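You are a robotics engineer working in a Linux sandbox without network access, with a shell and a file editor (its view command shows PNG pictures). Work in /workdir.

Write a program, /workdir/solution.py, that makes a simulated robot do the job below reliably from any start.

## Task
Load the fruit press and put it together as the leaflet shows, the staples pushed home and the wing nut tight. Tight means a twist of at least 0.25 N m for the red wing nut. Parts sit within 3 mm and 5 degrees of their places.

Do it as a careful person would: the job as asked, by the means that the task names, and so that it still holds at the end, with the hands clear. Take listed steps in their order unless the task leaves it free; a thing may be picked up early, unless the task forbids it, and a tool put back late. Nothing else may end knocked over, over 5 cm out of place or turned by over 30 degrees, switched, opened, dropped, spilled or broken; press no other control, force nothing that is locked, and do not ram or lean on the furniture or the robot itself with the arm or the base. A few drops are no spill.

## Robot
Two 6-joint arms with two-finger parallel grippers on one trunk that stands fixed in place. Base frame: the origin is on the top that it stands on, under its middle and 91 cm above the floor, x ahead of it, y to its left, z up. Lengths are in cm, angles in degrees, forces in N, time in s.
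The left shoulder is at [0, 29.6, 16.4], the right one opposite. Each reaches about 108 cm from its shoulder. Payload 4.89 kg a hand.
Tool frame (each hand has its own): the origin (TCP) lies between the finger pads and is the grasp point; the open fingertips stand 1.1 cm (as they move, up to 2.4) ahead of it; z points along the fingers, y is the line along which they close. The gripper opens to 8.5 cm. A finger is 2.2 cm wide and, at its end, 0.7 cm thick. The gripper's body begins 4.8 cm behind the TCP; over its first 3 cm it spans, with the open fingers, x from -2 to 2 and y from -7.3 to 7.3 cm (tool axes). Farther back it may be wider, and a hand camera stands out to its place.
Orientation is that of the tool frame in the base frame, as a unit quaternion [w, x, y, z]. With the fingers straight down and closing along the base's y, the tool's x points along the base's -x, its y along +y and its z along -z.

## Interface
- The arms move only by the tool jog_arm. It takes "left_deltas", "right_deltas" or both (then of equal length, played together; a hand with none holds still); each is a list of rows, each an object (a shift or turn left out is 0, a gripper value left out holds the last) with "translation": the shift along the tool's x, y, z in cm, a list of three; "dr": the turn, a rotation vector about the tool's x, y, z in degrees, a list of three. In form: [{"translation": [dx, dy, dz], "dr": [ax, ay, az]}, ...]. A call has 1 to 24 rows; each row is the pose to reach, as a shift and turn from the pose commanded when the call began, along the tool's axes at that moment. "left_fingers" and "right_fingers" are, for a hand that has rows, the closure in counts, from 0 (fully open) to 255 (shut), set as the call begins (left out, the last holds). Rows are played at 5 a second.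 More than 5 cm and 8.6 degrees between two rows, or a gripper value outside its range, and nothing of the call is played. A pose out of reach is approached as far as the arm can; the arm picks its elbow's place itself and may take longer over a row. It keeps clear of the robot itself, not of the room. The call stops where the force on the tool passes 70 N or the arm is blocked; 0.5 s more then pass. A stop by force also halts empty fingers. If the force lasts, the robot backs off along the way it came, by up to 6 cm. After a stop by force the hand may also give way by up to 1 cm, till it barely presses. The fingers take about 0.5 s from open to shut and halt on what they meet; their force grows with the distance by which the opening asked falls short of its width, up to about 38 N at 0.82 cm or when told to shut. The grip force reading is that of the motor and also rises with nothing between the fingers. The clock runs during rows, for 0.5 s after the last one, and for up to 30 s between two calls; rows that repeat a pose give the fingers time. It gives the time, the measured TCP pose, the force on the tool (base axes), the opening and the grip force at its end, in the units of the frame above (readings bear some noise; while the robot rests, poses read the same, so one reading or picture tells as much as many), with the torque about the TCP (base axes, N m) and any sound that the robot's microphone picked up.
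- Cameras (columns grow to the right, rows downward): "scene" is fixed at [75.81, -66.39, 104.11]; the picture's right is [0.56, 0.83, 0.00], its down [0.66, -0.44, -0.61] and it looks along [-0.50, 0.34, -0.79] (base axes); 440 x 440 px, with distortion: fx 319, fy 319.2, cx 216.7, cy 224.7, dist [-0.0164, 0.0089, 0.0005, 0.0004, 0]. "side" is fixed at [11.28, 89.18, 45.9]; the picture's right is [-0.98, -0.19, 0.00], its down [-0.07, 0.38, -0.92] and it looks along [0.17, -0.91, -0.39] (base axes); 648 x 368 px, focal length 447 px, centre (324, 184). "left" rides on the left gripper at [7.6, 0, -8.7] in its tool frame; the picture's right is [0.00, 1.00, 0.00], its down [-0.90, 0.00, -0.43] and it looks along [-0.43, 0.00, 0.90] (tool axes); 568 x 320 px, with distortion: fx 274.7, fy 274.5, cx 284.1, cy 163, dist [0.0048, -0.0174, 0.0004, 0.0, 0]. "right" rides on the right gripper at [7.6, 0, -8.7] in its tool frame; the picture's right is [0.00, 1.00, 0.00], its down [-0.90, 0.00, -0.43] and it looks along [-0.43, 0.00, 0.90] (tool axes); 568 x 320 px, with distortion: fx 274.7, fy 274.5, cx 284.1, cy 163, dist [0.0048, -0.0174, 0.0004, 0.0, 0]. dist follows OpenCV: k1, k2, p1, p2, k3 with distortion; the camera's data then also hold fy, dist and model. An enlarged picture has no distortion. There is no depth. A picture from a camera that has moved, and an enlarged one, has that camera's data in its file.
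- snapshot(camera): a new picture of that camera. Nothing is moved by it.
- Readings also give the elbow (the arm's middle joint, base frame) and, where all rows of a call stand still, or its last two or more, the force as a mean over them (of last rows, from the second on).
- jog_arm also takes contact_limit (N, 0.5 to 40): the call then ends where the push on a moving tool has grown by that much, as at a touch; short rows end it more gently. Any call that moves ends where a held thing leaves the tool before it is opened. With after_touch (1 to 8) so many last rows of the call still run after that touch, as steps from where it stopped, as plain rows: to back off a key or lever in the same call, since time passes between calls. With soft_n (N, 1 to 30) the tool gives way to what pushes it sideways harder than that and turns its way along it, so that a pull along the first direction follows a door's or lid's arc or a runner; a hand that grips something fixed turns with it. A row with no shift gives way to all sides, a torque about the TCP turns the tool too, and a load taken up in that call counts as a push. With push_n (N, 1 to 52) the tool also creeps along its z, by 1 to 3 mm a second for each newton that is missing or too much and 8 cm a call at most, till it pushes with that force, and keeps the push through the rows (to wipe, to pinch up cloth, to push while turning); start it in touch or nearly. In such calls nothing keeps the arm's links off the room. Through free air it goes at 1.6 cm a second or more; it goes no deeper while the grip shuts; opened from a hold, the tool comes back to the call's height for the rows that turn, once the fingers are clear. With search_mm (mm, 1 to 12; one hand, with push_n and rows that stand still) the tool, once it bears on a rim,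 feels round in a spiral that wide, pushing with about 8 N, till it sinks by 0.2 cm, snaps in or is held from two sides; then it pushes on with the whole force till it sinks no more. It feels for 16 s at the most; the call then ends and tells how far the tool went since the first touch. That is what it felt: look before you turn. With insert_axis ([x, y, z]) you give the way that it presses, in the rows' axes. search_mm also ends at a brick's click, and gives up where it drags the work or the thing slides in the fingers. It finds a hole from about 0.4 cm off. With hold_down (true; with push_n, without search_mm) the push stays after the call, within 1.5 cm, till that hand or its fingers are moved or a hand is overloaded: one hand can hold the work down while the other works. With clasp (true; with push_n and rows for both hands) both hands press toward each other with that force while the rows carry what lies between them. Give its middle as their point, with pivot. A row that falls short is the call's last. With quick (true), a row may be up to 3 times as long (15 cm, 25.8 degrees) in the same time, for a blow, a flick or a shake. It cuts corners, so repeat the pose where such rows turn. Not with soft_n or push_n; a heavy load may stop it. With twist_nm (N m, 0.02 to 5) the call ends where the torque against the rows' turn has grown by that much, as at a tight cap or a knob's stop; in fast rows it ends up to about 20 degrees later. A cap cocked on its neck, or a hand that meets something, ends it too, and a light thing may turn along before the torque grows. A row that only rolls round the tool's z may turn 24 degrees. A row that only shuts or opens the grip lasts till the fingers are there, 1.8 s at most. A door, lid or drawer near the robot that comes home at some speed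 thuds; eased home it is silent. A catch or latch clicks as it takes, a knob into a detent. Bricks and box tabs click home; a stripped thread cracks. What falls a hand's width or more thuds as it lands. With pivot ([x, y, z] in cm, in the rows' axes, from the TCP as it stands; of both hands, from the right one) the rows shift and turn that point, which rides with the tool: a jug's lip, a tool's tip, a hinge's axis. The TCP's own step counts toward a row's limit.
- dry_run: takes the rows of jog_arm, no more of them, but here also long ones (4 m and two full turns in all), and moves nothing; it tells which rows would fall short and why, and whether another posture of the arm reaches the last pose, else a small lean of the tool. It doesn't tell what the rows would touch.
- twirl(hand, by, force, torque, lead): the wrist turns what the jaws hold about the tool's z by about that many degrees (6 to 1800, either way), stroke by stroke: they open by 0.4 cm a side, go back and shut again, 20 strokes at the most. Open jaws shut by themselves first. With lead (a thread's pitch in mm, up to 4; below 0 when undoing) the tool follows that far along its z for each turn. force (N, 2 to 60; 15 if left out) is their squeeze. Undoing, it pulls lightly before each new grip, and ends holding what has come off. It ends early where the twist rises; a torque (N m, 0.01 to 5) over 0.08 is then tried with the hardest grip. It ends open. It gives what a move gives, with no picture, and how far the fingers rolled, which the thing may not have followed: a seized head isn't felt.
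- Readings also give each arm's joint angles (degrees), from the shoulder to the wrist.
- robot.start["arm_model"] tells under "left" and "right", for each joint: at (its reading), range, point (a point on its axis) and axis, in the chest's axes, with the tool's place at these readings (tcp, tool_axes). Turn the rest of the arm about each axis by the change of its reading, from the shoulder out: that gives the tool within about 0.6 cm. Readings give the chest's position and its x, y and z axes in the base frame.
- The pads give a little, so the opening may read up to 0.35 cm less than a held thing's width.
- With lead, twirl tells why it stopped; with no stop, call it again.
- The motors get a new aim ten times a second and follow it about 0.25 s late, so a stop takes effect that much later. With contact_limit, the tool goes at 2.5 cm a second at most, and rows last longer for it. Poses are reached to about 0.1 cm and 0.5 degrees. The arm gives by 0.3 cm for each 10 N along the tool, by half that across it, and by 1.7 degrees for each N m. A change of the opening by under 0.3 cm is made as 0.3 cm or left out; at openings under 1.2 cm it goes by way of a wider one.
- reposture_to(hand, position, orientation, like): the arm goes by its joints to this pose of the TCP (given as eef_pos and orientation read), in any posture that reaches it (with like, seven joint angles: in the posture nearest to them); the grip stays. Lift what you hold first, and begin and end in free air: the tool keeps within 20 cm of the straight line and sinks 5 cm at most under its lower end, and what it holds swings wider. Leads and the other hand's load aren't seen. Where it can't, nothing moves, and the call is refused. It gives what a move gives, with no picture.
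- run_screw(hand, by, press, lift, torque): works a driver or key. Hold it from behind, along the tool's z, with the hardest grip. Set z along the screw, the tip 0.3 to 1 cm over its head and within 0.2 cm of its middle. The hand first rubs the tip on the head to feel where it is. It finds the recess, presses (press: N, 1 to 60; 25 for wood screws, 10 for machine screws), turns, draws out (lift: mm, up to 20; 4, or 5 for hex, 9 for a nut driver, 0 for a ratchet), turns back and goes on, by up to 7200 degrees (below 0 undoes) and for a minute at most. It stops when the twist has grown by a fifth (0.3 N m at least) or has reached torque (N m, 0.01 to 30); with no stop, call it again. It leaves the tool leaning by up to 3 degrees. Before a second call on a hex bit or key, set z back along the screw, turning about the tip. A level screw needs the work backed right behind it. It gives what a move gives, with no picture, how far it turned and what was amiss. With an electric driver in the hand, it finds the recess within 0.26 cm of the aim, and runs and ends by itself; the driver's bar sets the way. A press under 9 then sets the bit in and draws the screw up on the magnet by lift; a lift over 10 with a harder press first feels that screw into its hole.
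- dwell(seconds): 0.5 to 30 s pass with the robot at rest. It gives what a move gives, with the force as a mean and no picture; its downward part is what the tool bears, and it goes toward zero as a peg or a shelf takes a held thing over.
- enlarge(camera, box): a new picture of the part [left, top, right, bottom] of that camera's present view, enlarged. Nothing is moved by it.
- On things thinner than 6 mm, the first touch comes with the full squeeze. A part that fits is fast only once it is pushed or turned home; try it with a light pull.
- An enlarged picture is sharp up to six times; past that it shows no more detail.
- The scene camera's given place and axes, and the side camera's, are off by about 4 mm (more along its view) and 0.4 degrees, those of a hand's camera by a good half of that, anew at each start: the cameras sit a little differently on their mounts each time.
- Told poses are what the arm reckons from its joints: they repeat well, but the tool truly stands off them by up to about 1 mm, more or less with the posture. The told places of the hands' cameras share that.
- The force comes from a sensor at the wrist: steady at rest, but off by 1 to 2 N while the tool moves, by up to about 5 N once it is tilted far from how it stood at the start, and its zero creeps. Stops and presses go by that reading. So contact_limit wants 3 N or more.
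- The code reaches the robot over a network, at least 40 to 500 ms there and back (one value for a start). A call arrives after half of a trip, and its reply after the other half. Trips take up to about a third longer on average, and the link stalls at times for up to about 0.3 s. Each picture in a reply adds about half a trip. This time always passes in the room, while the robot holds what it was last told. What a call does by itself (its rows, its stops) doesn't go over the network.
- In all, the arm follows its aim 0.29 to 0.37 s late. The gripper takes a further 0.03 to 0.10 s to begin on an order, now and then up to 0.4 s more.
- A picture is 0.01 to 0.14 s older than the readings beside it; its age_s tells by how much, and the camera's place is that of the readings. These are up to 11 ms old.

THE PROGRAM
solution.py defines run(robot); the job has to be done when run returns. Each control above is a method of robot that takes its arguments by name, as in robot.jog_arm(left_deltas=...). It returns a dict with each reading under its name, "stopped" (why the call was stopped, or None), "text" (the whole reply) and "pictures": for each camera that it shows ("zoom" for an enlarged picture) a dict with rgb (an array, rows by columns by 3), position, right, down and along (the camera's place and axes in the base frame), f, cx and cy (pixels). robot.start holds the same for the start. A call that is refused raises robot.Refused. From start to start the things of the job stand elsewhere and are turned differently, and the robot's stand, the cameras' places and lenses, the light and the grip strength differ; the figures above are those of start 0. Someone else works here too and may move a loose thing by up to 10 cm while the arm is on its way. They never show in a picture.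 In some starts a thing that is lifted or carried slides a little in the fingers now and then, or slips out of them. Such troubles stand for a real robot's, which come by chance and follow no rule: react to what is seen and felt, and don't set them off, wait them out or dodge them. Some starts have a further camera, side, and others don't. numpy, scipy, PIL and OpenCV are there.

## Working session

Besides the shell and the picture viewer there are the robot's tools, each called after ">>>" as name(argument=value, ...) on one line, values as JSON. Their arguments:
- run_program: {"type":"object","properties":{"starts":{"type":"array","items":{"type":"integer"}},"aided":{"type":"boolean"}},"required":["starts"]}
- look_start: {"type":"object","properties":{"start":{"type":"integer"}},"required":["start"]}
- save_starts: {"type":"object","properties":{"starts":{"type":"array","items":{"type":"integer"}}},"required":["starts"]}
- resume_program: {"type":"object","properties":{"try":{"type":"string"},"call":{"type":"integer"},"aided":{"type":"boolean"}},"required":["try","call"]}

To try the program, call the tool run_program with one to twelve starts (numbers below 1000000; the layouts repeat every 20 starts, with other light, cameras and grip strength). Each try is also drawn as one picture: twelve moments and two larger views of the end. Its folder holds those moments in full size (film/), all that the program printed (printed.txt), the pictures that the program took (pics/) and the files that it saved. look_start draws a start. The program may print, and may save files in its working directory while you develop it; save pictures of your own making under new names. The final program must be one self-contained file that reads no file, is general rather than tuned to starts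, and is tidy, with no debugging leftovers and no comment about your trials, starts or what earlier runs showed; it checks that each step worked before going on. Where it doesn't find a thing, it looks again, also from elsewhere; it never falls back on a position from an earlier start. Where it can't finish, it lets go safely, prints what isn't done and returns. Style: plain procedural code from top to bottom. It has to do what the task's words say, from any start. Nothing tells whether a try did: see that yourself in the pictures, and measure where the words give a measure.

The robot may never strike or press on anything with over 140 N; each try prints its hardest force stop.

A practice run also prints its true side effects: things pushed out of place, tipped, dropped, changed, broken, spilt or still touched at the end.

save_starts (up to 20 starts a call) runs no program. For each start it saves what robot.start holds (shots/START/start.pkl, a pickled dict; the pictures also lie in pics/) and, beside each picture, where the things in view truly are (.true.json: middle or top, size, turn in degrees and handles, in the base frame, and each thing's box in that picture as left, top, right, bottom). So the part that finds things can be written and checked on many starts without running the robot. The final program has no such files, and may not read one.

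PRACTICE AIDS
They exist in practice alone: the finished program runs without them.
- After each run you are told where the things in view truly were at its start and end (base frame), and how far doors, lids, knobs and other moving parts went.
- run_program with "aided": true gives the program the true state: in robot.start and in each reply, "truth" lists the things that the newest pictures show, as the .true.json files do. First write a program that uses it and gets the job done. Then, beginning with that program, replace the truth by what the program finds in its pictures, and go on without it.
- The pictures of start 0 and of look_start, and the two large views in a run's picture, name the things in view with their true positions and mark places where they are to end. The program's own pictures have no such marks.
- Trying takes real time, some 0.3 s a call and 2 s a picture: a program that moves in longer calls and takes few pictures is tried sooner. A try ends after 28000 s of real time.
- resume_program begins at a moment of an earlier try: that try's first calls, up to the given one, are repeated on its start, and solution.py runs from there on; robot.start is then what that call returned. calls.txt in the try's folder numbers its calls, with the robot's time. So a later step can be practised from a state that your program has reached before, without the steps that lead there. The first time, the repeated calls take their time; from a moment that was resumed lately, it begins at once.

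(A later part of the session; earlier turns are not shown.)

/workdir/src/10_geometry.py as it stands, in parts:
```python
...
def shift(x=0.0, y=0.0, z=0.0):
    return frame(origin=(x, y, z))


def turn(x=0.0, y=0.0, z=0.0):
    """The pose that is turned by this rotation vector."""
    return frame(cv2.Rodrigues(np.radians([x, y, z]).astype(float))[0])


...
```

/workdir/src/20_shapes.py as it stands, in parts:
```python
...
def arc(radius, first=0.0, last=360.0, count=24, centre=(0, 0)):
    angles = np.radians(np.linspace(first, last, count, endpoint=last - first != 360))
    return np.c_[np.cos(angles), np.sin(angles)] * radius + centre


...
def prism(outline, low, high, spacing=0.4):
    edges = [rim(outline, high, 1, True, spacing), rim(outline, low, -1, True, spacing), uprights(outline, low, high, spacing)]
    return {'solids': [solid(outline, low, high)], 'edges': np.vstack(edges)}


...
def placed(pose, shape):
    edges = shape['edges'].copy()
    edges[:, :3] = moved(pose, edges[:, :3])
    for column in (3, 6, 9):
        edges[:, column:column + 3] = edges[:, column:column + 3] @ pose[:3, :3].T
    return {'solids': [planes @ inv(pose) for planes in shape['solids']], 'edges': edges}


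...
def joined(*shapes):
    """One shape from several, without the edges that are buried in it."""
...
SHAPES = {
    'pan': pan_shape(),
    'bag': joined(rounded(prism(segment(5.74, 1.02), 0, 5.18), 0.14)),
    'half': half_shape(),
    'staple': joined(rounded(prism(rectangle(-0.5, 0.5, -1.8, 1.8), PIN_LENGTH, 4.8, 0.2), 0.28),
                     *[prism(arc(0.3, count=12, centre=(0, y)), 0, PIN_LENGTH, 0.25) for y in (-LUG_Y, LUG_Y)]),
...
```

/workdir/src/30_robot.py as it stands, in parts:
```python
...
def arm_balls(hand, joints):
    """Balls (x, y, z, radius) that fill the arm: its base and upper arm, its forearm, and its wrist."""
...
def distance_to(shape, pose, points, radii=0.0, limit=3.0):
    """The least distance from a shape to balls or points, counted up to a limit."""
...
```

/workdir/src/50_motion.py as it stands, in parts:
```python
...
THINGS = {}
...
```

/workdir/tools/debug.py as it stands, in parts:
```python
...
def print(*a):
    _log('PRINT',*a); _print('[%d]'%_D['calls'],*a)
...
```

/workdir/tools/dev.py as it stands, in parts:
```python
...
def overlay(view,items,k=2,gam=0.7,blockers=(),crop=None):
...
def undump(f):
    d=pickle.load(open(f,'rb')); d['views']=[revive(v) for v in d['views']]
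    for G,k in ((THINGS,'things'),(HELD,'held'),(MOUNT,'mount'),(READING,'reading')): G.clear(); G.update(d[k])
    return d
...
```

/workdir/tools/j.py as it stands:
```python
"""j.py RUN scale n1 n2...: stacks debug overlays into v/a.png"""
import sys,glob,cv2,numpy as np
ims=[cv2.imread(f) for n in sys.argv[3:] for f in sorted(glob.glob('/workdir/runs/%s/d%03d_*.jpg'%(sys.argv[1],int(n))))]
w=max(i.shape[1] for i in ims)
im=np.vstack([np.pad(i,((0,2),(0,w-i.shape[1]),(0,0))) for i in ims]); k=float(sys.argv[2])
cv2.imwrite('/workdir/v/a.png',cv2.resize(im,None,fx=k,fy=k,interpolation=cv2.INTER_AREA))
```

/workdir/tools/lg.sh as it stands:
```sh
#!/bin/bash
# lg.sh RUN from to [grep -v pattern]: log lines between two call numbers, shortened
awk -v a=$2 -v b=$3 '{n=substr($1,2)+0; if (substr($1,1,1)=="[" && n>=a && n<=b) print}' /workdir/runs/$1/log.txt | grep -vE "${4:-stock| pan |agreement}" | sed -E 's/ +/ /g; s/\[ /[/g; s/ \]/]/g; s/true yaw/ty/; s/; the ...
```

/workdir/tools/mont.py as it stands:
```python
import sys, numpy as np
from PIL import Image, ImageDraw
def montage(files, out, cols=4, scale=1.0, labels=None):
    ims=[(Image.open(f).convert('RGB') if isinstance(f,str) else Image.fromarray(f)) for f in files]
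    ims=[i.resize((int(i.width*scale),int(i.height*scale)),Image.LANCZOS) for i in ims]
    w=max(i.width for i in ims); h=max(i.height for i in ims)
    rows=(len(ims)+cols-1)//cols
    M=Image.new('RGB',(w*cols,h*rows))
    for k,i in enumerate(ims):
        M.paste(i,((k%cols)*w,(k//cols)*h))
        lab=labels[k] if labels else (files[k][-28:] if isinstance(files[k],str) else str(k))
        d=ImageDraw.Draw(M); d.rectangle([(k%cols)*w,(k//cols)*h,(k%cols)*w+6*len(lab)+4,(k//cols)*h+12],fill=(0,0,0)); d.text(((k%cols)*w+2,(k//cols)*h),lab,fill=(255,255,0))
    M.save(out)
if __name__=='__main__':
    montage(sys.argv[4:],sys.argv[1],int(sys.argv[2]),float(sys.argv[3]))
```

```bash
cd /workdir; ls -d runs/*start0 runs/*start20 runs/*start40 runs/*start45 runs/*start49 runs/*start58 runs/*start38; for r in runs/*start0 runs/*start20 runs/*start45 runs/*start49 runs/*start58 runs/*start38; do [ -f $r/log.txt ] && { echo == $r; grep -E "(take|barred|detour|examine) moon|PRINT" $r/log.txt | sed -E 's/ +/ /g' | cut -c1-170; }; done; echo == 40;  grep -E "(take|barred|detour|examine) moon|PRINT" runs/016_start40/log.txt | sed -E 's/ +/ /g' | cut -c1-170 | head -40
```

```text
runs/006_start0
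runs/008_start0
runs/010_start20
runs/011_start20
runs/012_start58
runs/013_start45
runs/013_start49
runs/016_start38
runs/016_start40
runs/016_start45
== runs/008_start0
[3 7s] PRINT the left arm fell short (None)
[129 277s] PRINT the bag 2 has turned too far in the fingers
[157 341s] PRINT the fingers did not close on the bag 2 as they should
[159 345s] PRINT left undone from the bag on
== runs/010_start20
[190 415s] PRINT the half 2 has turned too far in the fingers
[273 587s] PRINT push touch z 0.03 [-0.2 0.4 0.2] None
[275 590s] PRINT push 10 z 0.03 [-1.2 -0.3 8.8] None
[277 592s] PRINT push 18 z 0.02 [-1.3 1. 17.5] None
[279 595s] PRINT push 28 z -0.13 [-2.6 2.3 26.1] None
[281 598s] PRINT push 40 z -0.84 [-3.2 3.8 38.9] None
[288 603s] PRINT the staple 1 does not sit well
[323 682s] PRINT push touch z 2.25 [1.3 0.3 1.4] None
[325 687s] PRINT push search z 2.24 [0.7 0.4 1.1] None
[327 690s] PRINT push 10 z 2.24 [ 0.8 -1.6 9.8] None
[329 693s] PRINT push 18 z 2.20 [ 0.8 -6.8 16.8] None
[331 696s] PRINT push 28 z 1.26 [ 1.4 1.3 14.1] None
[333 698s] PRINT push 40 z 1.09 [ -1.7 -22.5 32.1] None
[340 704s] PRINT the staple 1 does not sit well
[348 728s] examine moon 1 2 0.82 [ 17.95 -33.14 2.19] yaw -46.4 tilt 7.4 | err [ 0.05 -0.04 -0.01] true yaw -46 tilt 8
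[348 728s] detour moon 1 ('left', array([38.27, 25. , 1.2 ]))
[348 728s] take moon 1 left 110 tip [-1.5 3.17 2.13] tilt 40 open 3.2
[349 747s] PRINT no clear way for the left arm
[353 756s] examine moon 1 2 0.84 [ 17.94 -33.13 2.17] yaw -46.3 tilt 7.5 | err [ 0.04 -0.03 -0.03] true yaw -46 tilt 8
[353 756s] detour moon 1 ('left', array([38.27, 25. , 1.2 ]))
[353 756s] take moon 1 left 110 tip [-1.5 3.17 2.13] tilt 40 open 3.2
[354 775s] PRINT no clear way for the left arm
[358 784s] examine moon 1 2 0.84 [ 17.94 -33.16 2.14] yaw -46.2 tilt 7.7 | err [ 0.04 -0.06 -0.06] true yaw -46 tilt 8
[358 784s] detour moon 1 ('left', array([40. , 25.46, 1.2 ]))
[358 784s] take moon 1 left 160 tip [-1.5 3.17 2.13] tilt 40 open 3.2
[360 805s] PRINT no clear way for the left arm
[366 818s] examine moon 1 2 0.84 [ 17.92 -33.17 2.12] yaw -46.2 tilt 7.6 | err [ 0.02 -0.07 -0.08] true yaw -46 tilt 8
[366 818s] detour moon 1 ('left', array([40. , 25.46, 1.2 ]))
[366 818s] take moon 1 left 160 tip [-1.5 3.17 2.13] tilt 40 open 3.2
[368 837s] PRINT no clear way for the left arm
[405 901s] PRINT the block 1 does not sit well
[412 918s] PRINT there is no way to take the block 1
[417 930s] PRINT there is no way to take the block 1
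[421 939s] PRINT there is no way to take the block 1
[458 1007s] PRINT the plate does not sit well
[472 1043s] PRINT the fingers did not close on the plate as they should
[491 1091s] PRINT the fingers did not close on the plate as they should
[509 1136s] PRINT the fingers did not close on the plate as they should
[549 1202s] PRINT the washer does not sit well
[555 1217s] PRINT there is no way to take the washer
[559 1225s] PRINT there is no way to take the washer
[563 1232s] PRINT there is no way to take the washer
[577 1261s] PRINT the right arm fell short (stopped in row 8 (right hand): the held thing left the tool; the commanded pose is now the measured one)
[581 1268s] PRINT the nut is not where it was seen
[581 1268s] PRINT the press is put together
== runs/011_start20
[153 336s] PRINT the left arm fell short
[228 506s] PRINT the half 1 does not sit well
[270 592s] PRINT the half 1 does not sit well
[313 680s] PRINT the half 1 does not sit well
[313 680s] PRINT left undone from the half on
== runs/013_start45
[130 353s] PRINT the bag 2 has turned too far in the fingers
[163 434s] PRINT the bag 2 has turned too far in the fingers
[226 578s] PRINT the left arm fell short
[455 1096s] examine moon 1 2 0.86 [ 31.68 -15.76 2.55] yaw -16.7 tilt 0.1 | err [-0.02 0.04 -0.05] true yaw -17 tilt 0
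[455 1096s] take moon 1 right 60 tip [-0.5 3.17 1.97] no 70 tilt 30 open 3.2
[499 1191s] examine moon 2 2 0.83 [ 19.82 -41.13 1.92] yaw -6.0 tilt 14.3 | err [-0.08 -0.03 -0.08] true yaw -6 tilt 15
[499 1191s] take moon 2 right 60 tip [0. 3.17 2.13] no 109 tilt 42 open 3.2
[508 1211s] PRINT the moon 2 is not to be seen in the fingers
[510 1215s] PRINT the moon 2 is not to be seen in the fingers
[512 1218s] PRINT the moon 2 is not to be seen in the fingers
[514 1221s] PRINT the moon 2 is not to be seen in the fingers
[516 1225s] PRINT the moon 2 is not to be seen in the fingers
[518 1228s] PRINT the moon 2 is not to be seen in the fingers
[520 1231s] PRINT the moon 2 is not to be seen in the fingers
[522 1234s] PRINT the moon 2 is not to be seen in the fingers
[524 1238s] PRINT the moon 2 is not to be seen in the fingers
[526 1241s] PRINT the moon 2 is not to be seen in the fingers
[526 1241s] PRINT not done: moon, block, plate, washer, nut
== runs/016_start45
[364 873s] examine moon 1 2 0.86 [ 31.68 -15.79 2.53] yaw -16.8 tilt 0.1 | err [-0.02 0.01 -0.07] true yaw -17 tilt 0
[366 881s] take moon 1 right 60 tip [0.5 3.17 1.97] no 126 tilt 30 open 3.2 room 3.0 slant 0
[408 964s] examine moon 2 2 0.77 [ 19.86 -41.14 2.06] yaw -5.8 tilt 15.4 | err [-0.04 -0.04 0.06] true yaw -6 tilt 15
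[410 971s] take moon 2 right 60 tip [0.5 3.17 1.97] no 127 tilt 33 open 3.2 room 1.6 slant 8
[654 1492s] PRINT the right arm fell short
[850 1953s] PRINT the press is put together
== runs/013_start49
[322 621s] examine moon 1 2 0.79 [ 27.6 -13.95 2.5 ] yaw 103.1 tilt 0.9 | err [ 0.1 0.05 -0.1 ] true yaw 103 tilt 0
[322 621s] take moon 1 right 60 tip [0.5 3.17 1.97] no 126 tilt 30 open 3.2
[366 696s] examine moon 2 2 0.79 [ 21.69 -39.02 2.19] yaw -13.2 tilt 22.6 | err [-0.01 -0.02 -0.01] true yaw -13 tilt 21
[366 696s] detour moon 2 ('right', array([ 46. , -47.47, 0. ]))
[366 696s] take moon 2 right 60 tip [1.5 3.17 2.13] no 174 tilt 45 open 3.2
[387 746s] examine moon 2 2 0.81 [ 46.02 -43.98 1.38] yaw 0.4 tilt 0.1 | err [ 0.02 0.02 -0.02] true yaw 0 tilt 0
[387 746s] take moon 2 right 60 tip [-0.5 3.17 1.97] no 70 tilt 30 open 3.2
[394 760s] PRINT the fingers did not close on the moon 2 as they should
[447 888s] examine moon 2 2 0.77 [ 46. -44.01 1.3 ] yaw 0.7 tilt 0.5 | err [ 0. -0.01 -0.1 ] true yaw 0 tilt 0
[447 888s] take moon 2 right 60 tip [-0.5 3.17 1.88] no 72 tilt 25 open 3.2
[532 1023s] PRINT the block 1 does not sit well
[835 1536s] PRINT the press is put together
== runs/012_start58
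[272 614s] PRINT the staple 1 does not sit well
[312 702s] PRINT the staple 1 does not sit well
[355 796s] PRINT the staple 1 does not sit well
[394 878s] PRINT the staple 1 does not sit well
[433 960s] PRINT the staple 1 does not sit well
[472 1041s] PRINT the staple 1 does not sit well
[511 1125s] PRINT the staple 1 does not sit well
[514 1142s] PRINT not done: staple, moon, block, plate, washer, nut
== runs/016_start38
[358 756s] examine moon 1 2 0.81 [ 22.02 -45.5 1.96] yaw 116.8 tilt 9.1 | err [ 0.02 -0.1 -0.14] true yaw 117 tilt 9
[361 766s] take moon 1 right 60 tip [0. 3.17 2.13] no 89 tilt 48 open 3.2 room 2.1 slant 8
[405 844s] examine moon 2 2 0.85 [ 19.5 -20.81 2.54] yaw 149.0 tilt 0.1 | err [ 0.1 -0.11 -0.06] true yaw 149 tilt 0
[407 849s] take moon 2 right 60 tip [0.5 3.17 2.05] no 129 tilt 35 open 3.2 room 2.2 slant 0
[789 1598s] PRINT the press is put together
== 40
[343 696s] examine moon 1 2 0.83 [ 17.96 -33.14 2.13] yaw -46.3 tilt 7.6 | err [-0.04 -0.04 -0.07] true yaw -46 tilt 8
[347 714s] barred moon 1 left 66 room 0.6 slant 8
[351 729s] barred moon 1 left 67 room 0.6 slant 8
[351 729s] detour moon 1 ('left', array([38.27, 25. , 1.2 ]))
[357 759s] barred moon 1 left 22 room 0.9 slant 8
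[357 759s] detour moon 1 ('left', array([38.27, 25. , 1.2 ]))
[362 791s] barred moon 1 left 23 room 0.9 slant 8
[362 791s] detour moon 1 ('left', array([38.27, 25. , 1.2 ]))
[369 824s] barred moon 1 left 44 room 0.8 slant 8
[369 824s] detour moon 1 ('left', array([38.27, 25. , 1.2 ]))
[373 849s] barred moon 1 left 45 room 0.8 slant 8
[373 849s] detour moon 1 ('left', array([38.27, 25. , 1.2 ]))
[379 886s] barred moon 1 left 2 room 0.8 slant 8
[379 886s] detour moon 1 ('left', array([38.27, 25. , 1.2 ]))
[381 900s] barred moon 1 left 0 room 0.8 slant 8
[381 900s] detour moon 1 ('left', array([38.27, 25. , 1.2 ]))
[384 920s] barred moon 1 left 1 room 0.8 slant 8
[384 920s] detour moon 1 ('left', array([38.27, 25. , 1.2 ]))
[387 940s] barred moon 1 left 24 room 0.5 slant 8
[387 940s] PRINT there is no way to take the moon 1
[393 950s] PRINT there is no clear way for the left arm
[455 1126s] examine moon 2 2 0.82 [17.05 -9.67 1.34] yaw -67.9 tilt 0.4 | err [-0.05 -0.07 -0.06] true yaw -68 tilt 0
[462 1147s] take moon 2 left 60 tip [-0.5 3.17 1.97] no 70 tilt 30 open 3.2 room 2.2 slant 0
[503 1216s] examine moon 1 2 0.84 [ 17.93 -33.16 2.11] yaw -46.1 tilt 7.7 | err [-0.07 -0.06 -0.09] true yaw -46 tilt 8
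[509 1235s] barred moon 1 left 66 room 0.6 slant 8
[514 1251s] barred moon 1 left 67 room 0.6 slant 8
[514 1251s] detour moon 1 ('left', array([ 14.54, -12. , 0. ]))
[518 1277s] barred moon 1 left 22 room 0.8 slant 8
[518 1277s] detour moon 1 ('left', array([ 14.54, -12. , 0. ]))
[523 1305s] barred moon 1 left 23 room 0.8 slant 8
[523 1305s] detour moon 1 ('left', array([ 14.54, -12. , 0. ]))
[528 1335s] barred moon 1 left 44 room 0.7 slant 8
[528 1335s] detour moon 1 ('left', array([ 14.54, -12. , 0. ]))
[533 1364s] barred moon 1 left 45 room 0.7 slant 8
[533 1364s] detour moon 1 ('left', array([ 14.54, -12. , 0. ]))
[539 1389s] barred moon 1 left 2 room 0.7 slant 8
[539 1389s] detour moon 1 ('left', array([ 14.54, -12. , 0. ]))
[541 1401s] barred moon 1 left 24 room 0.5 slant 8
[541 1401s] detour moon 1 ('left', array([ 14.54, -12. , 0. ]))
[545 1422s] barred moon 1 left 25 room 0.5 slant 8
```

```bash
cd /workdir; cat > /tmp/t1.py <<'E'
exec(open('/workdir/tools/dev.py').read())
import re,glob
B=[]
for f in sorted(glob.glob('runs/016*/log.txt')):
    for l in open(f):
        if 'SHORT' in l and "robot's body" in l:
            h=l.split('SHORT ')[1].split()[0]
            j=np.array([float(x) for x in re.findall(r'\[([^\]]*)\]',l)[1].split()])
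            B.append(arm_balls(h,j)[0])
for lean in (14,15,16,17,18,19,20):
  for x0 in (0,-1,-2):
    P=joined(placed(shift(x0, 0, 9) @ turn(y=-lean), prism(arc(2.6, count=12), 0, 70, 2.0)))
    d=np.array([distance_to(P,np.eye(4),b[:,:3],b[:,3],9) for b in B])
    print(lean,x0,'%.2f %.2f %.2f %.2f'%(d.mean(),d.std(),d.min(),d.max()))
E
python3 /tmp/t1.py; cat tools/t_why.py; cat tools/t_plan.py
```

```text
14 0 -0.40 0.86 -1.60 1.21
14 -1 -0.40 0.38 -0.94 0.53
14 -2 -0.32 0.23 -0.72 0.26
15 0 -0.41 0.58 -1.22 0.86
15 -1 -0.36 0.19 -0.72 0.18
15 -2 -0.23 0.44 -0.86 0.66
16 0 -0.38 0.31 -0.81 0.51
16 -1 -0.28 0.28 -0.69 0.38
16 -2 -0.12 0.68 -1.21 1.06
17 0 -0.33 0.20 -0.76 0.15
17 -1 -0.19 0.51 -0.89 0.78
17 -2 -0.02 0.90 -1.57 1.45
18 0 -0.24 0.35 -0.74 0.50
18 -1 -0.08 0.74 -1.25 1.18
18 -2 0.07 1.08 -1.73 1.85
19 0 -0.15 0.58 -0.95 0.91
19 -1 0.02 0.96 -1.61 1.57
19 -2 0.21 1.27 -1.86 2.17
20 0 -0.03 0.82 -1.31 1.30
20 -1 0.12 1.14 -1.75 1.97
20 -2 0.40 1.46 -1.99 2.32
"""t_why.py RUN name: why a part has no plan"""
exec(open('/workdir/tools/t_plan.py').read().split("def one(f):\n    stock")[0])
import collections
run,target=sys.argv[1],sys.argv[2]
sys.argv=sys.argv[:1]
stock('/workdir/runs/%s/x'%run)
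pan=THINGS['pan']['pose']; K=THINGS[target]['kind']
for kind in TASK:
    names=sorted([n for n in THINGS if THINGS[n]['kind']==kind],key=lambda n:-THINGS[n]['score'])
    if kind==K: break
    for i,n in enumerate(names): THINGS[n].update(pose=pan@TASK[kind][0][i],seat=i)
print(target,middle_of(target),yaw_of(THINGS[target]['pose']),tilt_of(THINGS[target]['pose']),'pan',pan[:3,3],[(n,middle_of(n)) for n in names])
def terms(hand,tool,gap,parking=60):
    j=joints_for(hand,tool)
    if not allowed(j): return 'joints %s'%(None if j is None else j.round())
    inner,middle,outer=arm_balls(hand,j); oj=parked_joints(parking); oth=np.vstack(arm_balls(OTHER[hand],oj)); g=gripper_shape(gap); bs=np.vstack([middle,outer])
    T={'elbow':(158.3-j[2])/2,'wrist':ball_distance(outer,inner),'gr-own':distance_to(g,tool,inner[:,:3],inner[:,3]+KEPT_CLEAR),'gr-fore':distance_to(g,tool,middle[:,:3],middle[:,3]),
       'other':min(ball_distance(np.vstack([middle,outer,inner[-10:]]),oth)-KEPT_CLEAR,distance_to(g,tool,oth[:,:3],oth[:,3]+KEPT_CLEAR)),'table':(bs[:,2]-bs[:,3]).min(),'things':min(distance_to(s,p,bs[:,:3],bs[:,3]) for s,p in obstacles(target))}
    k=min(T,key=T.get); return '%s %.1f'%(k,T[k])
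pose=THINGS[target]['pose']; grasps=takeable(target,pose)
for seat in range(len(TASK[K][0])):
  goals=[pan@TASK[K][0][seat]@l for l in likes_of(K)]
  P=placings(target,grasps,goals); print('seat',seat,len(grasps),'grasps',len(P),'placings')
  for hand in SIDE:
    R=[]
    for m,g,goal in P:
        a=room_to_take(target,pose,hand,g); b=room_to_place(target,goal,hand,g); R.append((min(a[1],b[1])+0.01*max(a[1],b[1]),a,b,g,goal))
    for r,a,b,g,goal in sorted(R,key=lambda x:-x[0])[:3]:
        tool=pose@g['pose']
        print(hand,g['number'],'take %s %.1f place %s %.1f'%(*a,*b),'z',tool[:3,2],[terms(hand,t,g['opening'],a[0] or 60) for t in (tool,*way_in(tool),lifted(pose,K,11)@g['pose'])],'|',terms(hand,goal@g['pose'],release_gap(g),b[0] or 60))
"""t_plan.py [filter]: plans the whole job from the saved first surveys"""
exec(open('/workdir/tools/t_stock.py').read().split("def one(")[0])
def stock(f):
    c='/tmp/stock_%s.pkl'%f.split('/')[-2]
    if not os.path.exists(c):
        V,T=loadsurvey(f); take_stock(V); pickle.dump(THINGS,open(c,'wb'))
    T=pickle.load(open(c,'rb')); THINGS.clear(); THINGS.update(T); READING.update(tried=[],barred=[],time=0)
def plan(name):
    kind=THINGS[name]['kind']; t0=time.time()
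    taken=[THINGS[o]['seat'] for o in seated(kind)]
    places=[(n,seat@like) for n,seat in enumerate(TASK[kind][0]) if n not in taken for like in likes_of(kind)]
    goals,grasps=[THINGS['pan']['pose']@p for n,p in places],takeable(name,THINGS[name]['pose'])
    move=plan_move(name,THINGS[name]['pose'],grasps,goals); how=''
    if not move:
        d=plan_detour(name,grasps,goals)
        if d: how='DETOUR(%s room %.1f slant %d)'%(d['hand'][0],d['room'],d['slant']); move=plan_move(name,d['goal'],takeable(name,d['goal']),goals)
        else:
            h=plan_handover(name,grasps,goals); how='HANDOVER' if h else 'NONE(%d grasps)'%len(grasps)
            if h: move=plan_passing(name,h['hand'],h['grasp'],goals,h['parking'])
    i=next(i for i,g in enumerate(goals) if g is move['goal']) if move else 0
    return how,places[i][0],goals[i],time.time()-t0,move
def one(f):
    stock(f); out=[]; tt=0
    for kind in TASK:
        for name in sorted([n for n in THINGS if THINGS[n]['kind']==kind],key=lambda n:-THINGS[n]['score']):
            how,seat,goal,dt,move=plan(name); tt+=dt
            if move and move.get('room',9)<1.8 or move and move.get('slant'): how+=' %s room %.1f slant %d'%(move['hand'][0],move['room'],move['slant'])
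            if how: out.append('%s %s %.0fs'%(name,how,dt))
            THINGS[name].update(pose=goal,seat=seat)
    return '%s %.0fs '%(f.split('/')[-2],tt)+' | '.join(out)
if __name__=='__main__':
    with Pool(2) as p: print('\n'.join(p.map(one,files(),1)))
```

```bash
cd /workdir; tools/lg.sh 016_start44 560 640 "stock| pan " 230 | head -50; python3 tools/j.py 016_start44 0.8 $(ls runs/016_start44 | grep -E '^d(58|59|60|61)' | cut -c2-4 | uniq); ls runs/016_start44 | grep -E '^d(58|59|60|61)'
```

```text
[561 1177s] held block 1 2 0.74 gap 2.19 slip [0.04 -0.03 0.02] [0.33 -1.08 -0.05] [37.46 0.64 14.41] yaw -85.5 tilt 0.1 | err [0.06 0.04 0.01] ty -86 tilt 180
[564 1184s] touch 0.02 [-0.8 -0.9 1.]
[566 1184s] held block 1 2 0.71 gap 2.19 slip [0.05 -0.02 0.05] [0.2 -1.27 0.13] [37.54 0.12 13.18] yaw -85.7 tilt 0.2 | err [0.04 0.02 -0.12] ty -86 tilt 180
[566 1184s] seat block 1 0.71 ok off [0.02 0.02 0.36 0.21] [-2.31 -0.02 11.98] [37.54 0.12 13.18] yaw -85.7 tilt 0.2 | err [0.04 0.02 -0.12] ty -86 tilt 180
[572 1190s] seat block 1 0.77 ok off [0.04 0.07 0.29 1.98] [-2.25 -0.01 11.94] [37.57 0.1 13.13] yaw -85.6 tilt 2.0 | err [0.07 0. -0.07] ty -86 tilt 180
[574 1197s] === state block 2
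[583 1219s] examine block 2 2 0.81 [15.56 32.88 1.82] yaw -16.9 tilt 167.9 | err [-0.14 0.08 -0.08] ty 44 tilt 12
[590 1239s] take block 2 right 160 tip [-0. -2.3 1.86] no 297 tilt 11 open 4.0 room 1.9 slant 0
[594 1248s] closed 2.19
[595 1248s] held block 2 1 0.73 gap 2.19 slip [0.09 -0.01 0.04] [-0.16 -0.23 -0.34] [15.68 32.84 1.76] yaw -17.8 tilt 168.3 | err [-0.02 -0.06 -0.14] ty 44 tilt 12
[598 1255s] held block 2 1 0.59 gap 2.19 slip [1.94 -0.08 0.42] [0.33 -82.39 -0.39] [16.82 30.97 16.67] yaw -148.9 tilt 103.1 | err [0.42 -1.73 5.07] ty 44 tilt 43
[610 1279s] held block 2 2 0.65 gap 2.19 slip [2.11 -0.12 1.01] [0.67 -100.38 -0.64] [38.23 -4.97 23.61] yaw -86.6 tilt 162.1 | err [-4.47 -0.27 3.51] ty 94 tilt 119
[610 1279s] PRINT the block 2 has turned too far in the fingers
[611 1279s] held block 2 1 0.65 gap 2.19 slip [2.06 -0.13 0.65] [0.56 -92.53 -0.66] [38.02 -4.97 23.25] yaw -86.2 tilt 170.0 | err [-4.68 -0.27 3.15] ty 94 tilt 119
[611 1279s] PRINT there is no place to put the block 2 down
[612 1279s] held block 2 1 0.65 gap 2.19 slip [2.09 -0.13 0.61] [0.48 -92.63 -0.58] [37.99 -4.97 23.29] yaw -86.0 tilt 169.9 | err [-4.71 -0.27 3.19] ty 94 tilt 119
[612 1279s] PRINT there is no place to put the block 2 down
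[613 1279s] held block 2 1 0.65 gap 2.19 slip [2.1 -0.13 0.59] [0.4 -92.72 -0.49] [37.97 -4.97 23.31] yaw -85.8 tilt 169.8 | err [-4.73 -0.27 3.21] ty 94 tilt 119
[613 1279s] PRINT there is no place to put the block 2 down
[614 1279s] held block 2 1 0.66 gap 2.19 slip [2.16 -0.12 0.92] [0.44 -100.51 -0.43] [38.17 -4.96 23.68] yaw -86.1 tilt 162.0 | err [-4.53 -0.26 3.58] ty 94 tilt 119
[614 1279s] PRINT there is no place to put the block 2 down
[615 1279s] held block 2 1 0.66 gap 2.19 slip [2.17 -0.12 0.9] [0.49 -100.55 -0.44] [38.15 -4.97 23.71] yaw -86.3 tilt 161.9 | err [-4.55 -0.27 3.61] ty 94 tilt 119
[615 1279s] PRINT there is no place to put the block 2 down
[616 1279s] held block 2 1 0.65 gap 2.19 slip [2.39 -0.09 0.5] [0.51 -100.51 -0.36] [37.83 -5.01 24.03] yaw -86.6 tilt 162.0 | err [-4.87 -0.31 3.93] ty 94 tilt 119
[616 1279s] PRINT there is no place to put the block 2 down
[617 1279s] held block 2 1 0.66 gap 2.19 slip [2.35 -0.08 0.56] [0.52 -100.26 -0.34] [37.89 -5.02 23.96] yaw -86.7 tilt 162.2 | err [-4.81 -0.32 3.86] ty 94 tilt 119
[617 1279s] PRINT there is no place to put the block 2 down
[618 1279s] held block 2 1 0.66 gap 2.19 slip [2.33 -0.09 0.59] [0.57 -100.18 -0.4] [37.91 -5.02 23.93] yaw -86.8 tilt 162.3 | err [-4.79 -0.32 3.83] ty 94 tilt 119
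[618 1279s] PRINT there is no place to put the block 2 down
[619 1279s] held block 2 1 0.66 gap 2.19 slip [2.32 -0.09 0.61] [0.62 -100.13 -0.45] [37.93 -5.02 23.91] yaw -86.9 tilt 162.4 | err [-4.77 -0.32 3.81] ty 94 tilt 119
[619 1279s] PRINT there is no place to put the block 2 down
[620 1279s] STOP right the force on the tool changed by as much as F [2.1, 1.3, 0.5] T [-0.02, -0.04, -0.21] gap 2.19
[620 1295s] touch 18.28 [2.1 1.3 0.5]
[628 1321s] PRINT not done: block, plate, washer, nut
[628 1321s] cpu 220 rss 291
d583_ex_block2.jpg
d595_held_block2.jpg
d598_held_block2.jpg
d610_held_block2.jpg
d611_held_block2.jpg
d612_held_block2.jpg
d613_held_block2.jpg
d614_held_block2.jpg
d615_held_block2.jpg
d616_held_block2.jpg
d617_held_block2.jpg
d618_held_block2.jpg
d619_held_block2.jpg
```

```bash
cd /workdir; python3 tools/j.py 016_start44 0.9 595 598 610
```

```text
(no output)
```

View /workdir/v/a.png

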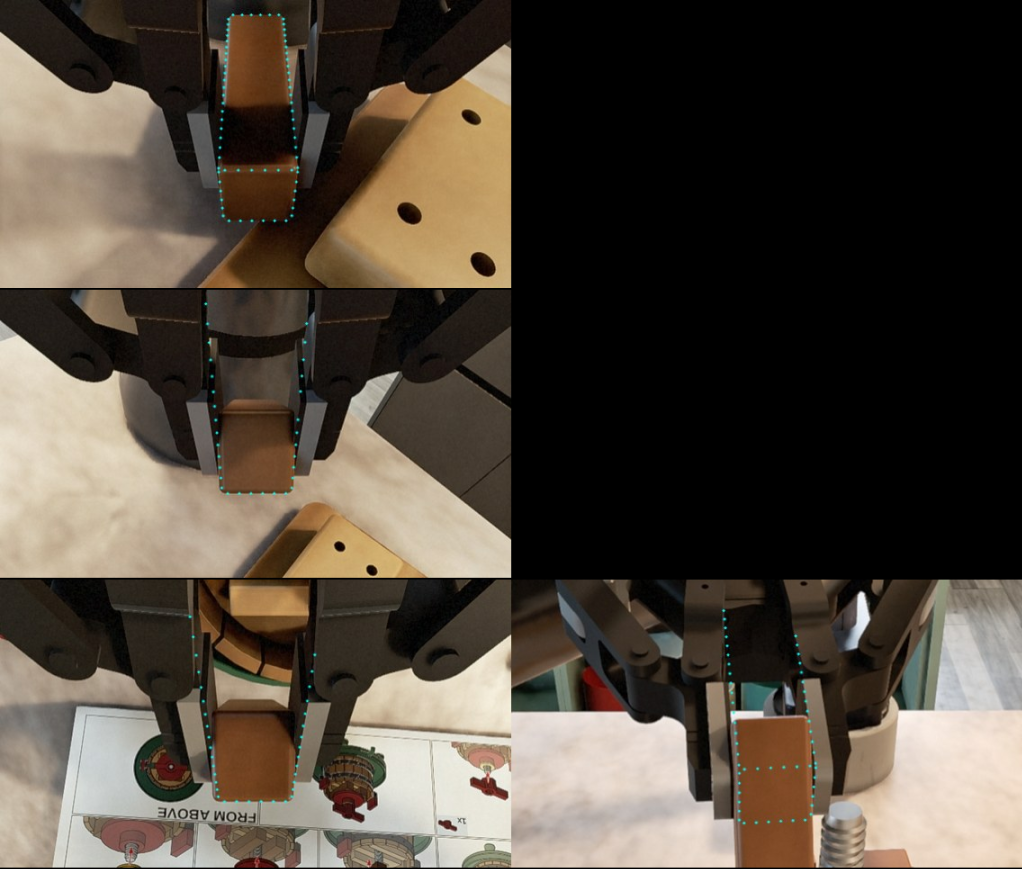

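```bash
cd /workdir; echo 44; tools/lg.sh 016_start44 135 175 "stock| pan " 200 | tail -14; echo 59; tools/lg.sh 016_start59 100 150 "stock (pan|board|half|moon|staple|block|plate|nut|washer|leaf)| pan |SHORT" 200 | head -12; echo 45;  tools/lg.sh 016_start45 640 660 "stock| pan " 420; sed -n 650,656p runs/016_start45/calls.txt | cut -c1-250; echo 34; tools/lg.sh 016_start34 615 690 "stock (pan|board|half|moon|staple|block|plate|bag|washer|leaf)| pan |SHORT" 200 | head; grep "stock nut" runs/016_start34/log.txt | cut -c1-150
```

```text
44
[138 326s] held bag 2 2 0.71 gap 4.59 slip [-0.09 -0.04 -0.16] [-0.53 -0.09 0.02] [33.97 -2.74 24.32] yaw 94.5 tilt 0.6 | err [-0.03 -0.04 0.12] ty 94 tilt 1
[144 338s] held bag 2 2 0.73 gap 4.59 slip [-0.07 -0.02 0.01] [-0.37 -0.55 0.61] [33.89 -2.27 7.42] yaw 94.5 tilt 0.3 | err [-0.01 0.03 -0.08] ty 95 tilt 1
[147 345s] touch -0.02 [-0.7 0.8 -0.8]
[149 345s] held bag 2 2 0.71 gap 4.59 slip [-0.05 -0.02 -0.] [-0.44 0.16 0.49] [34.26 -2.38 6.6] yaw 95.1 tilt 0.5 | err [-0.04 0.02 0.] ty 95 tilt 0
[149 345s] seat bag 2 0.71 ok off [0.08 0.01 0.49 0.49] [-0.05 -0.06 4.04] [34.26 -2.38 6.6] yaw 95.1 tilt 0.5 | err [-0.04 0.02 0.] ty 95 tilt 0
[155 350s] seat bag 2 0.76 BAD off [0.24 0.07 0.56 3.18] [-0.05 -0.38 3.88] [34.1 -2.36 6.66] yaw 95.2 tilt 3.2 | err [-0.2 0.04 0.06] ty 95 tilt 0
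[155 350s] PRINT the bag 2 does not sit well
[155 350s] === state bag 2
[163 398s] examine bag 2 2 0.68 [34.24 -2.36 6.53] yaw 95.1 tilt 1.1 | err [-0.06 0.04 -0.07] ty 95 tilt 0
[165 402s] take bag 2 right 60 tip [-2.2 3.32 1.88] no 96 tilt 14 open 5.6 room 2.0 slant 0
[169 409s] closed 4.59
[170 409s] held bag 2 1 0.71 gap 4.59 slip [0.15 0.01 -0.05] [-0.09 0.02 -0.18] [34.22 -2.49 6.55] yaw 95.4 tilt 0.7 | err [0.02 -0.09 -0.05] ty 95 tilt 0
[173 419s] held bag 2 1 0.69 gap 4.59 slip [0.19 -0.04 0.05] [0.01 -0.99 -0.28] [34.25 -2.52 24.09] yaw 95.5 tilt 0.8 | err [0.05 -0.02 -0.11] ty 95 tilt 0
59
[104 259s] stock bag 1 0.54 [36.03 -17.29 3.8] yaw -98.2 tilt 0.5 | err [0.03 0.01 -0.] ty -98 tilt 0
[104 259s] stock bag 2 0.53 [45.76 -14.97 3.76] yaw 65.4 tilt 1.5 | err [0.06 -0.07 -0.04] ty 65 tilt 0
[104 259s] === state bag 1
[108 296s] examine bag 1 2 0.75 [36.05 -17.31 3.79] yaw -98.3 tilt 0.5 | err [0.05 -0.01 -0.01] ty -98 tilt 0
[110 301s] take bag 1 right 60 tip [2.2 3.32 2.06] no 83 tilt 25 open 6.4 room 3.0 slant 0
[113 304s] STOP right the force on the tool changed by as much as F [1.3, 0.6, 0.7] T [-0.11, 0.2, 0.07] gap 6.4
[113 306s] PRINT the right hand was stopped on its way to the bag 1
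45
[643 1467s] examine nut 2 0.79 [31.83 -28.74 2.67] yaw -0.3 tilt 0.1 | err [0.03 -0.04 -0.03] ty 0 tilt 0
[645 1472s] take nut right 60 tip [0. 0. 0.8] no 40 tilt 0 open 5.1 room 3.0 slant 0
[649 1482s] closed 3.33
[650 1482s] held nut 1 0.69 gap 3.33 slip [-0. -0.04 0.06] [0. -0.06 0.15] [31.82 -28.73 2.66] yaw -0.1 tilt 0.1 | err [0.02 -0.03 -0.04] ty 0 tilt 0
[653 1489s] held nut 1 0.71 gap 3.33 slip [-0.03 -0.01 0.08] [0.08 -0.08 -0.01] [31.83 -28.76 12.41] yaw 0.0 tilt 0.2 | err [0.03 -0.06 -0.09] ty 0 tilt 0
[654 1489s] STOP right the held thing left the tool
[654 1492s] travel failed [24.9 -6.6 113.9 107.4 90. 24.9] [41.68 8.19 95.58 103.74 89.89 26.55] [-1.51 15.96 2.15] time: 1492.1 left_eef_pos: [34.65, 64.83, 38.91] left_orientation: [-0.001, -0.257, 0.966, -0.003] left_contact_force: [-0.5, 0.3, 0.1] left_torque: [-0.08, -0.07, -0.01] left_finger_gap: 4.2 left_grip_force: 0.1 left_joint angles: [-60.1, -19.8, 0.0, 99.8, 79.7, 89.9, -30.4] left_elbow: [-0.61, 29.
[654 1492s] PRINT the right arm fell short
[654 1492s] fall nut [39.02 -11.95 2.44] yaw 22.5 tilt 0.2 | err [1.92 7.95 -0.26] ty 9 tilt 0
650 1482.3 s enlarge
651 1484.8 s jog_arm
652 1489.3 s jog_arm
653 1489.7 s enlarge
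654 1492.1 s jog_arm
655 1496.6 s jog_arm
656 1501.8 s jog_arm
34
[615 1213s] held washer 2 0.77 gap 3.60 slip [-0.05 0.08 0.02] [-0.1 -0.18 -0.16] [35.81 -0.31 17.09] yaw -121.4 tilt 0.5 | err [0.01 0.09 -0.01] ty 155 tilt 1
[615 1213s] seat washer 0.77 ok off [0.1 0.1 0.39 0.45] [-0.02 0.1 16.9] [35.81 -0.31 17.09] yaw -121.4 tilt 0.5 | err [0.01 0.09 -0.01] ty 155 tilt 1
[621 1218s] seat washer 0.80 ok off [0.08 0.04 1.34 0.5] [-0.02 0.08 16.76] [35.8 -0.32 16.95] yaw -120.4 tilt 0.5 | err [-0. 0.08 -0.05] ty 155 tilt 0
[621 1218s] === state nut
[629 1239s] poor fit nut 0.33 [37.08 -34.27 0.73] yaw 18.3 tilt 14.0 | err [-0.32 0.23 -1.97] ty 7 tilt 0
[629 1239s] PRINT the nut is not where it was seen
[663 1303s] stock nut 0.50 [37.49 -34.59 2.73] yaw 7.2 tilt 0.5 | err [0.09 -0.09 0.03] ty 7 tilt 0
[670 1346s] seat washer 0.81 ok off [0.05 0.06 4. 0.37] [-0.04 0.04 16.74] [35.86 -0.35 16.94] yaw -117.8 tilt 0.4 | err [0.06 0.05 -0.06] ty 155 tilt 0
[670 1346s] === state nut
[675 1361s] examine nut 2 0.80 [37.48 -34.53 2.66] yaw 7.3 tilt 0.1 | err [0.08 -0.03 -0.04] ty 7 tilt 0
[36 61s] stock nut 0.50 [ 31.67 -35.21   2.67] yaw 7.9 tilt 0.9 | err [ 0.07 -0.11 -0.03] true yaw 8 tilt 0
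[63 152s] stock nut 0.50 [ 31.67 -35.22   2.71] yaw 8.0 tilt 0.9 | err [ 0.07 -0.12  0.01] true yaw 8 tilt 0
[663 1303s] stock nut 0.50 [ 37.49 -34.59   2.73] yaw 7.2 tilt 0.5 | err [ 0.09 -0.09  0.03] true yaw 7 tilt 0
```

```bash
cd /workdir; tools/lg.sh 016_start59 108 200 "stock (pan|board|half|moon|staple|block|plate|nut|washer|leaf)| pan |SHORT" 220 | head -16; ls runs/016_start59/pics | sed -n 1,400p | grep -E '^(10|11)' | head; tail -20 runs/016_start59/printed.txt | cut -c1-200; cat runs/016_start59/calls.txt | sed -n 108,116p
```

```text
[108 296s] examine bag 1 2 0.75 [36.05 -17.31 3.79] yaw -98.3 tilt 0.5 | err [0.05 -0.01 -0.01] ty -98 tilt 0
[110 301s] take bag 1 right 60 tip [2.2 3.32 2.06] no 83 tilt 25 open 6.4 room 3.0 slant 0
[113 304s] STOP right the force on the tool changed by as much as F [1.3, 0.6, 0.7] T [-0.11, 0.2, 0.07] gap 6.4
[113 306s] PRINT the right hand was stopped on its way to the bag 1
[151 376s] stock bag 1 0.56 [40.65 -20.4 3.83] yaw -113.3 tilt 0.7 | err [0.05 -0. 0.03] ty -113 tilt 0
[151 376s] stock bag 2 0.48 [45.78 -14.96 3.77] yaw 65.4 tilt 1.3 | err [0.08 -0.06 -0.03] ty 65 tilt 0
[151 376s] === state bag 1
[155 414s] examine bag 1 2 0.70 [40.62 -20.43 3.75] yaw -113.2 tilt 0.3 | err [0.02 -0.03 -0.05] ty -113 tilt 0
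[157 417s] take bag 1 right 60 tip [2.2 3.32 2.15] no 85 tilt 30 open 6.4 room 1.9 slant 0
[161 425s] closed 4.55
[162 425s] held bag 1 1 0.69 gap 4.55 slip [-0.08 -0.02 0.07] [-0.31 -0.72 0.04] [40.68 -20.3 3.75] yaw -113.2 tilt 0.1 | err [0.08 0.1 -0.05] ty -113 tilt 0
[165 432s] held bag 1 1 0.66 gap 4.55 slip [-0.05 -0.02 0.06] [-0.23 -0.96 -0.] [40.75 -20.32 13.6] yaw -113.3 tilt 0.6 | err [0.05 0.08 -0.] ty -113 tilt 0
[174 444s] held bag 1 2 0.71 gap 4.55 slip [0.05 -0.04 -0.08] [-0.1 -0.83 -0.78] [39.56 4.73 24.12] yaw -86.5 tilt 0.4 | err [-0.04 -0.07 0.02] ty -87 tilt 0
[180 455s] held bag 1 2 0.70 gap 4.55 slip [0. -0.04 0.01] [-0.12 -0.86 -0.09] [39.5 4.95 7.51] yaw -87.5 tilt 0.5 | err [-0. 0.05 0.01] ty -87 tilt 1
[182 461s] touch 0.01 [1.9 1.7 -0.6]
[184 461s] held bag 1 2 0.72 gap 4.55 slip [-0.04 -0.07 -0.01] [-0.41 -0.53 -0.04] [39.17 4.95 6.63] yaw -86.9 tilt 0.3 | err [0.07 0.05 -0.07] ty -87 tilt 0
101_left.json
101_left.png
103_left.json
103_left.png
105_left.json
105_left.png
111_right.json
111_right.png
113_right.json
113_right.png
[113] the right hand was stopped on its way to the bag 1
[857] the press is put together
108 296.4 s enlarge
109 300.9 s jog_arm
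110 301.1 s dry_run
111 301.3 s enlarge
112 303.6 s jog_arm
113 305.7 s jog_arm
114 307.4 s jog_arm
115 309.8 s jog_arm
116 314.1 s jog_arm
```

```bash
cd /workdir; ls runs/016_start59/pics | grep png | sed -n 1,400p | awk -F_ '$1>=105 && $1<=122'; ls runs/016_start59 | grep -E '^f1(0|1)'; cat > /tmp/t1.py <<'E'
exec(open('/workdir/tools/dev.py').read())
import glob
for f in sorted(glob.glob('runs/016_start59/f111*')+glob.glob('runs/016_start59/f108*')):
    d=undump(f); print(f,[ (x['centre'],x['yaw']) for x in d['truth'] if 'bag' in x['name']])
    if '111' in f:
        cv2.imwrite('v/a.png',overlay(d['views'][-1],[(SHAPES['bag'],THINGS['bag 1']['pose'])],1)[...,::-1])
E
python3 /tmp/t1.py
```

```text
105_left.png
111_right.png
113_right.png
116_right.png
118_right.png
120_right.png
122_right.png
f108_examine.pkl
f111_grip.pkl
runs/016_start59/f108_examine.pkl [([45.7, -14.9, 3.8], 65.0), ([36.0, -17.3, 3.8], -98.0)]
runs/016_start59/f111_grip.pkl [([45.7, -14.9, 3.8], 65.0), ([36.0, -17.3, 3.8], -98.0)]
```

```bash
cd /workdir; python3 - <<'E'
import cv2,numpy as np
ims=[cv2.resize(cv2.imread('runs/016_start59/pics/%s_right.png'%n)[::-1,::-1],(568,320)) for n in ('111','113')]
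a=cv2.imread('v/a.png'); a=cv2.resize(a,(568,320))
cv2.imwrite('v/b.png',np.hstack([a,ims[0],ims[1]]))
E
ls runs/016_start59/pics | grep -E '^(10[6-9]|11[0-5])'; ls runs/016_start59/pics | grep zoom | head -30 | tr '\n' ' '
```

```text
111_right.json
111_right.png
113_right.json
113_right.png
048_zoom.json 048_zoom.png 051_zoom.json 051_zoom.png 053_zoom.json 053_zoom.png 056_zoom.json 056_zoom.png 060_zoom.json 060_zoom.png 071_zoom.json 071_zoom.png 074_zoom.json 074_zoom.png 076_zoom.json 076_zoom.png 080_zoom.json 080_zoom.png 082_zoom.json 082_zoom.png 130_zoom.json 130_zoom.png 132_zoom.json 132_zoom.png 135_zoom.json 135_zoom.png 182_zoom.json 182_zoom.png 184_zoom.json 184_zoom.png 
```

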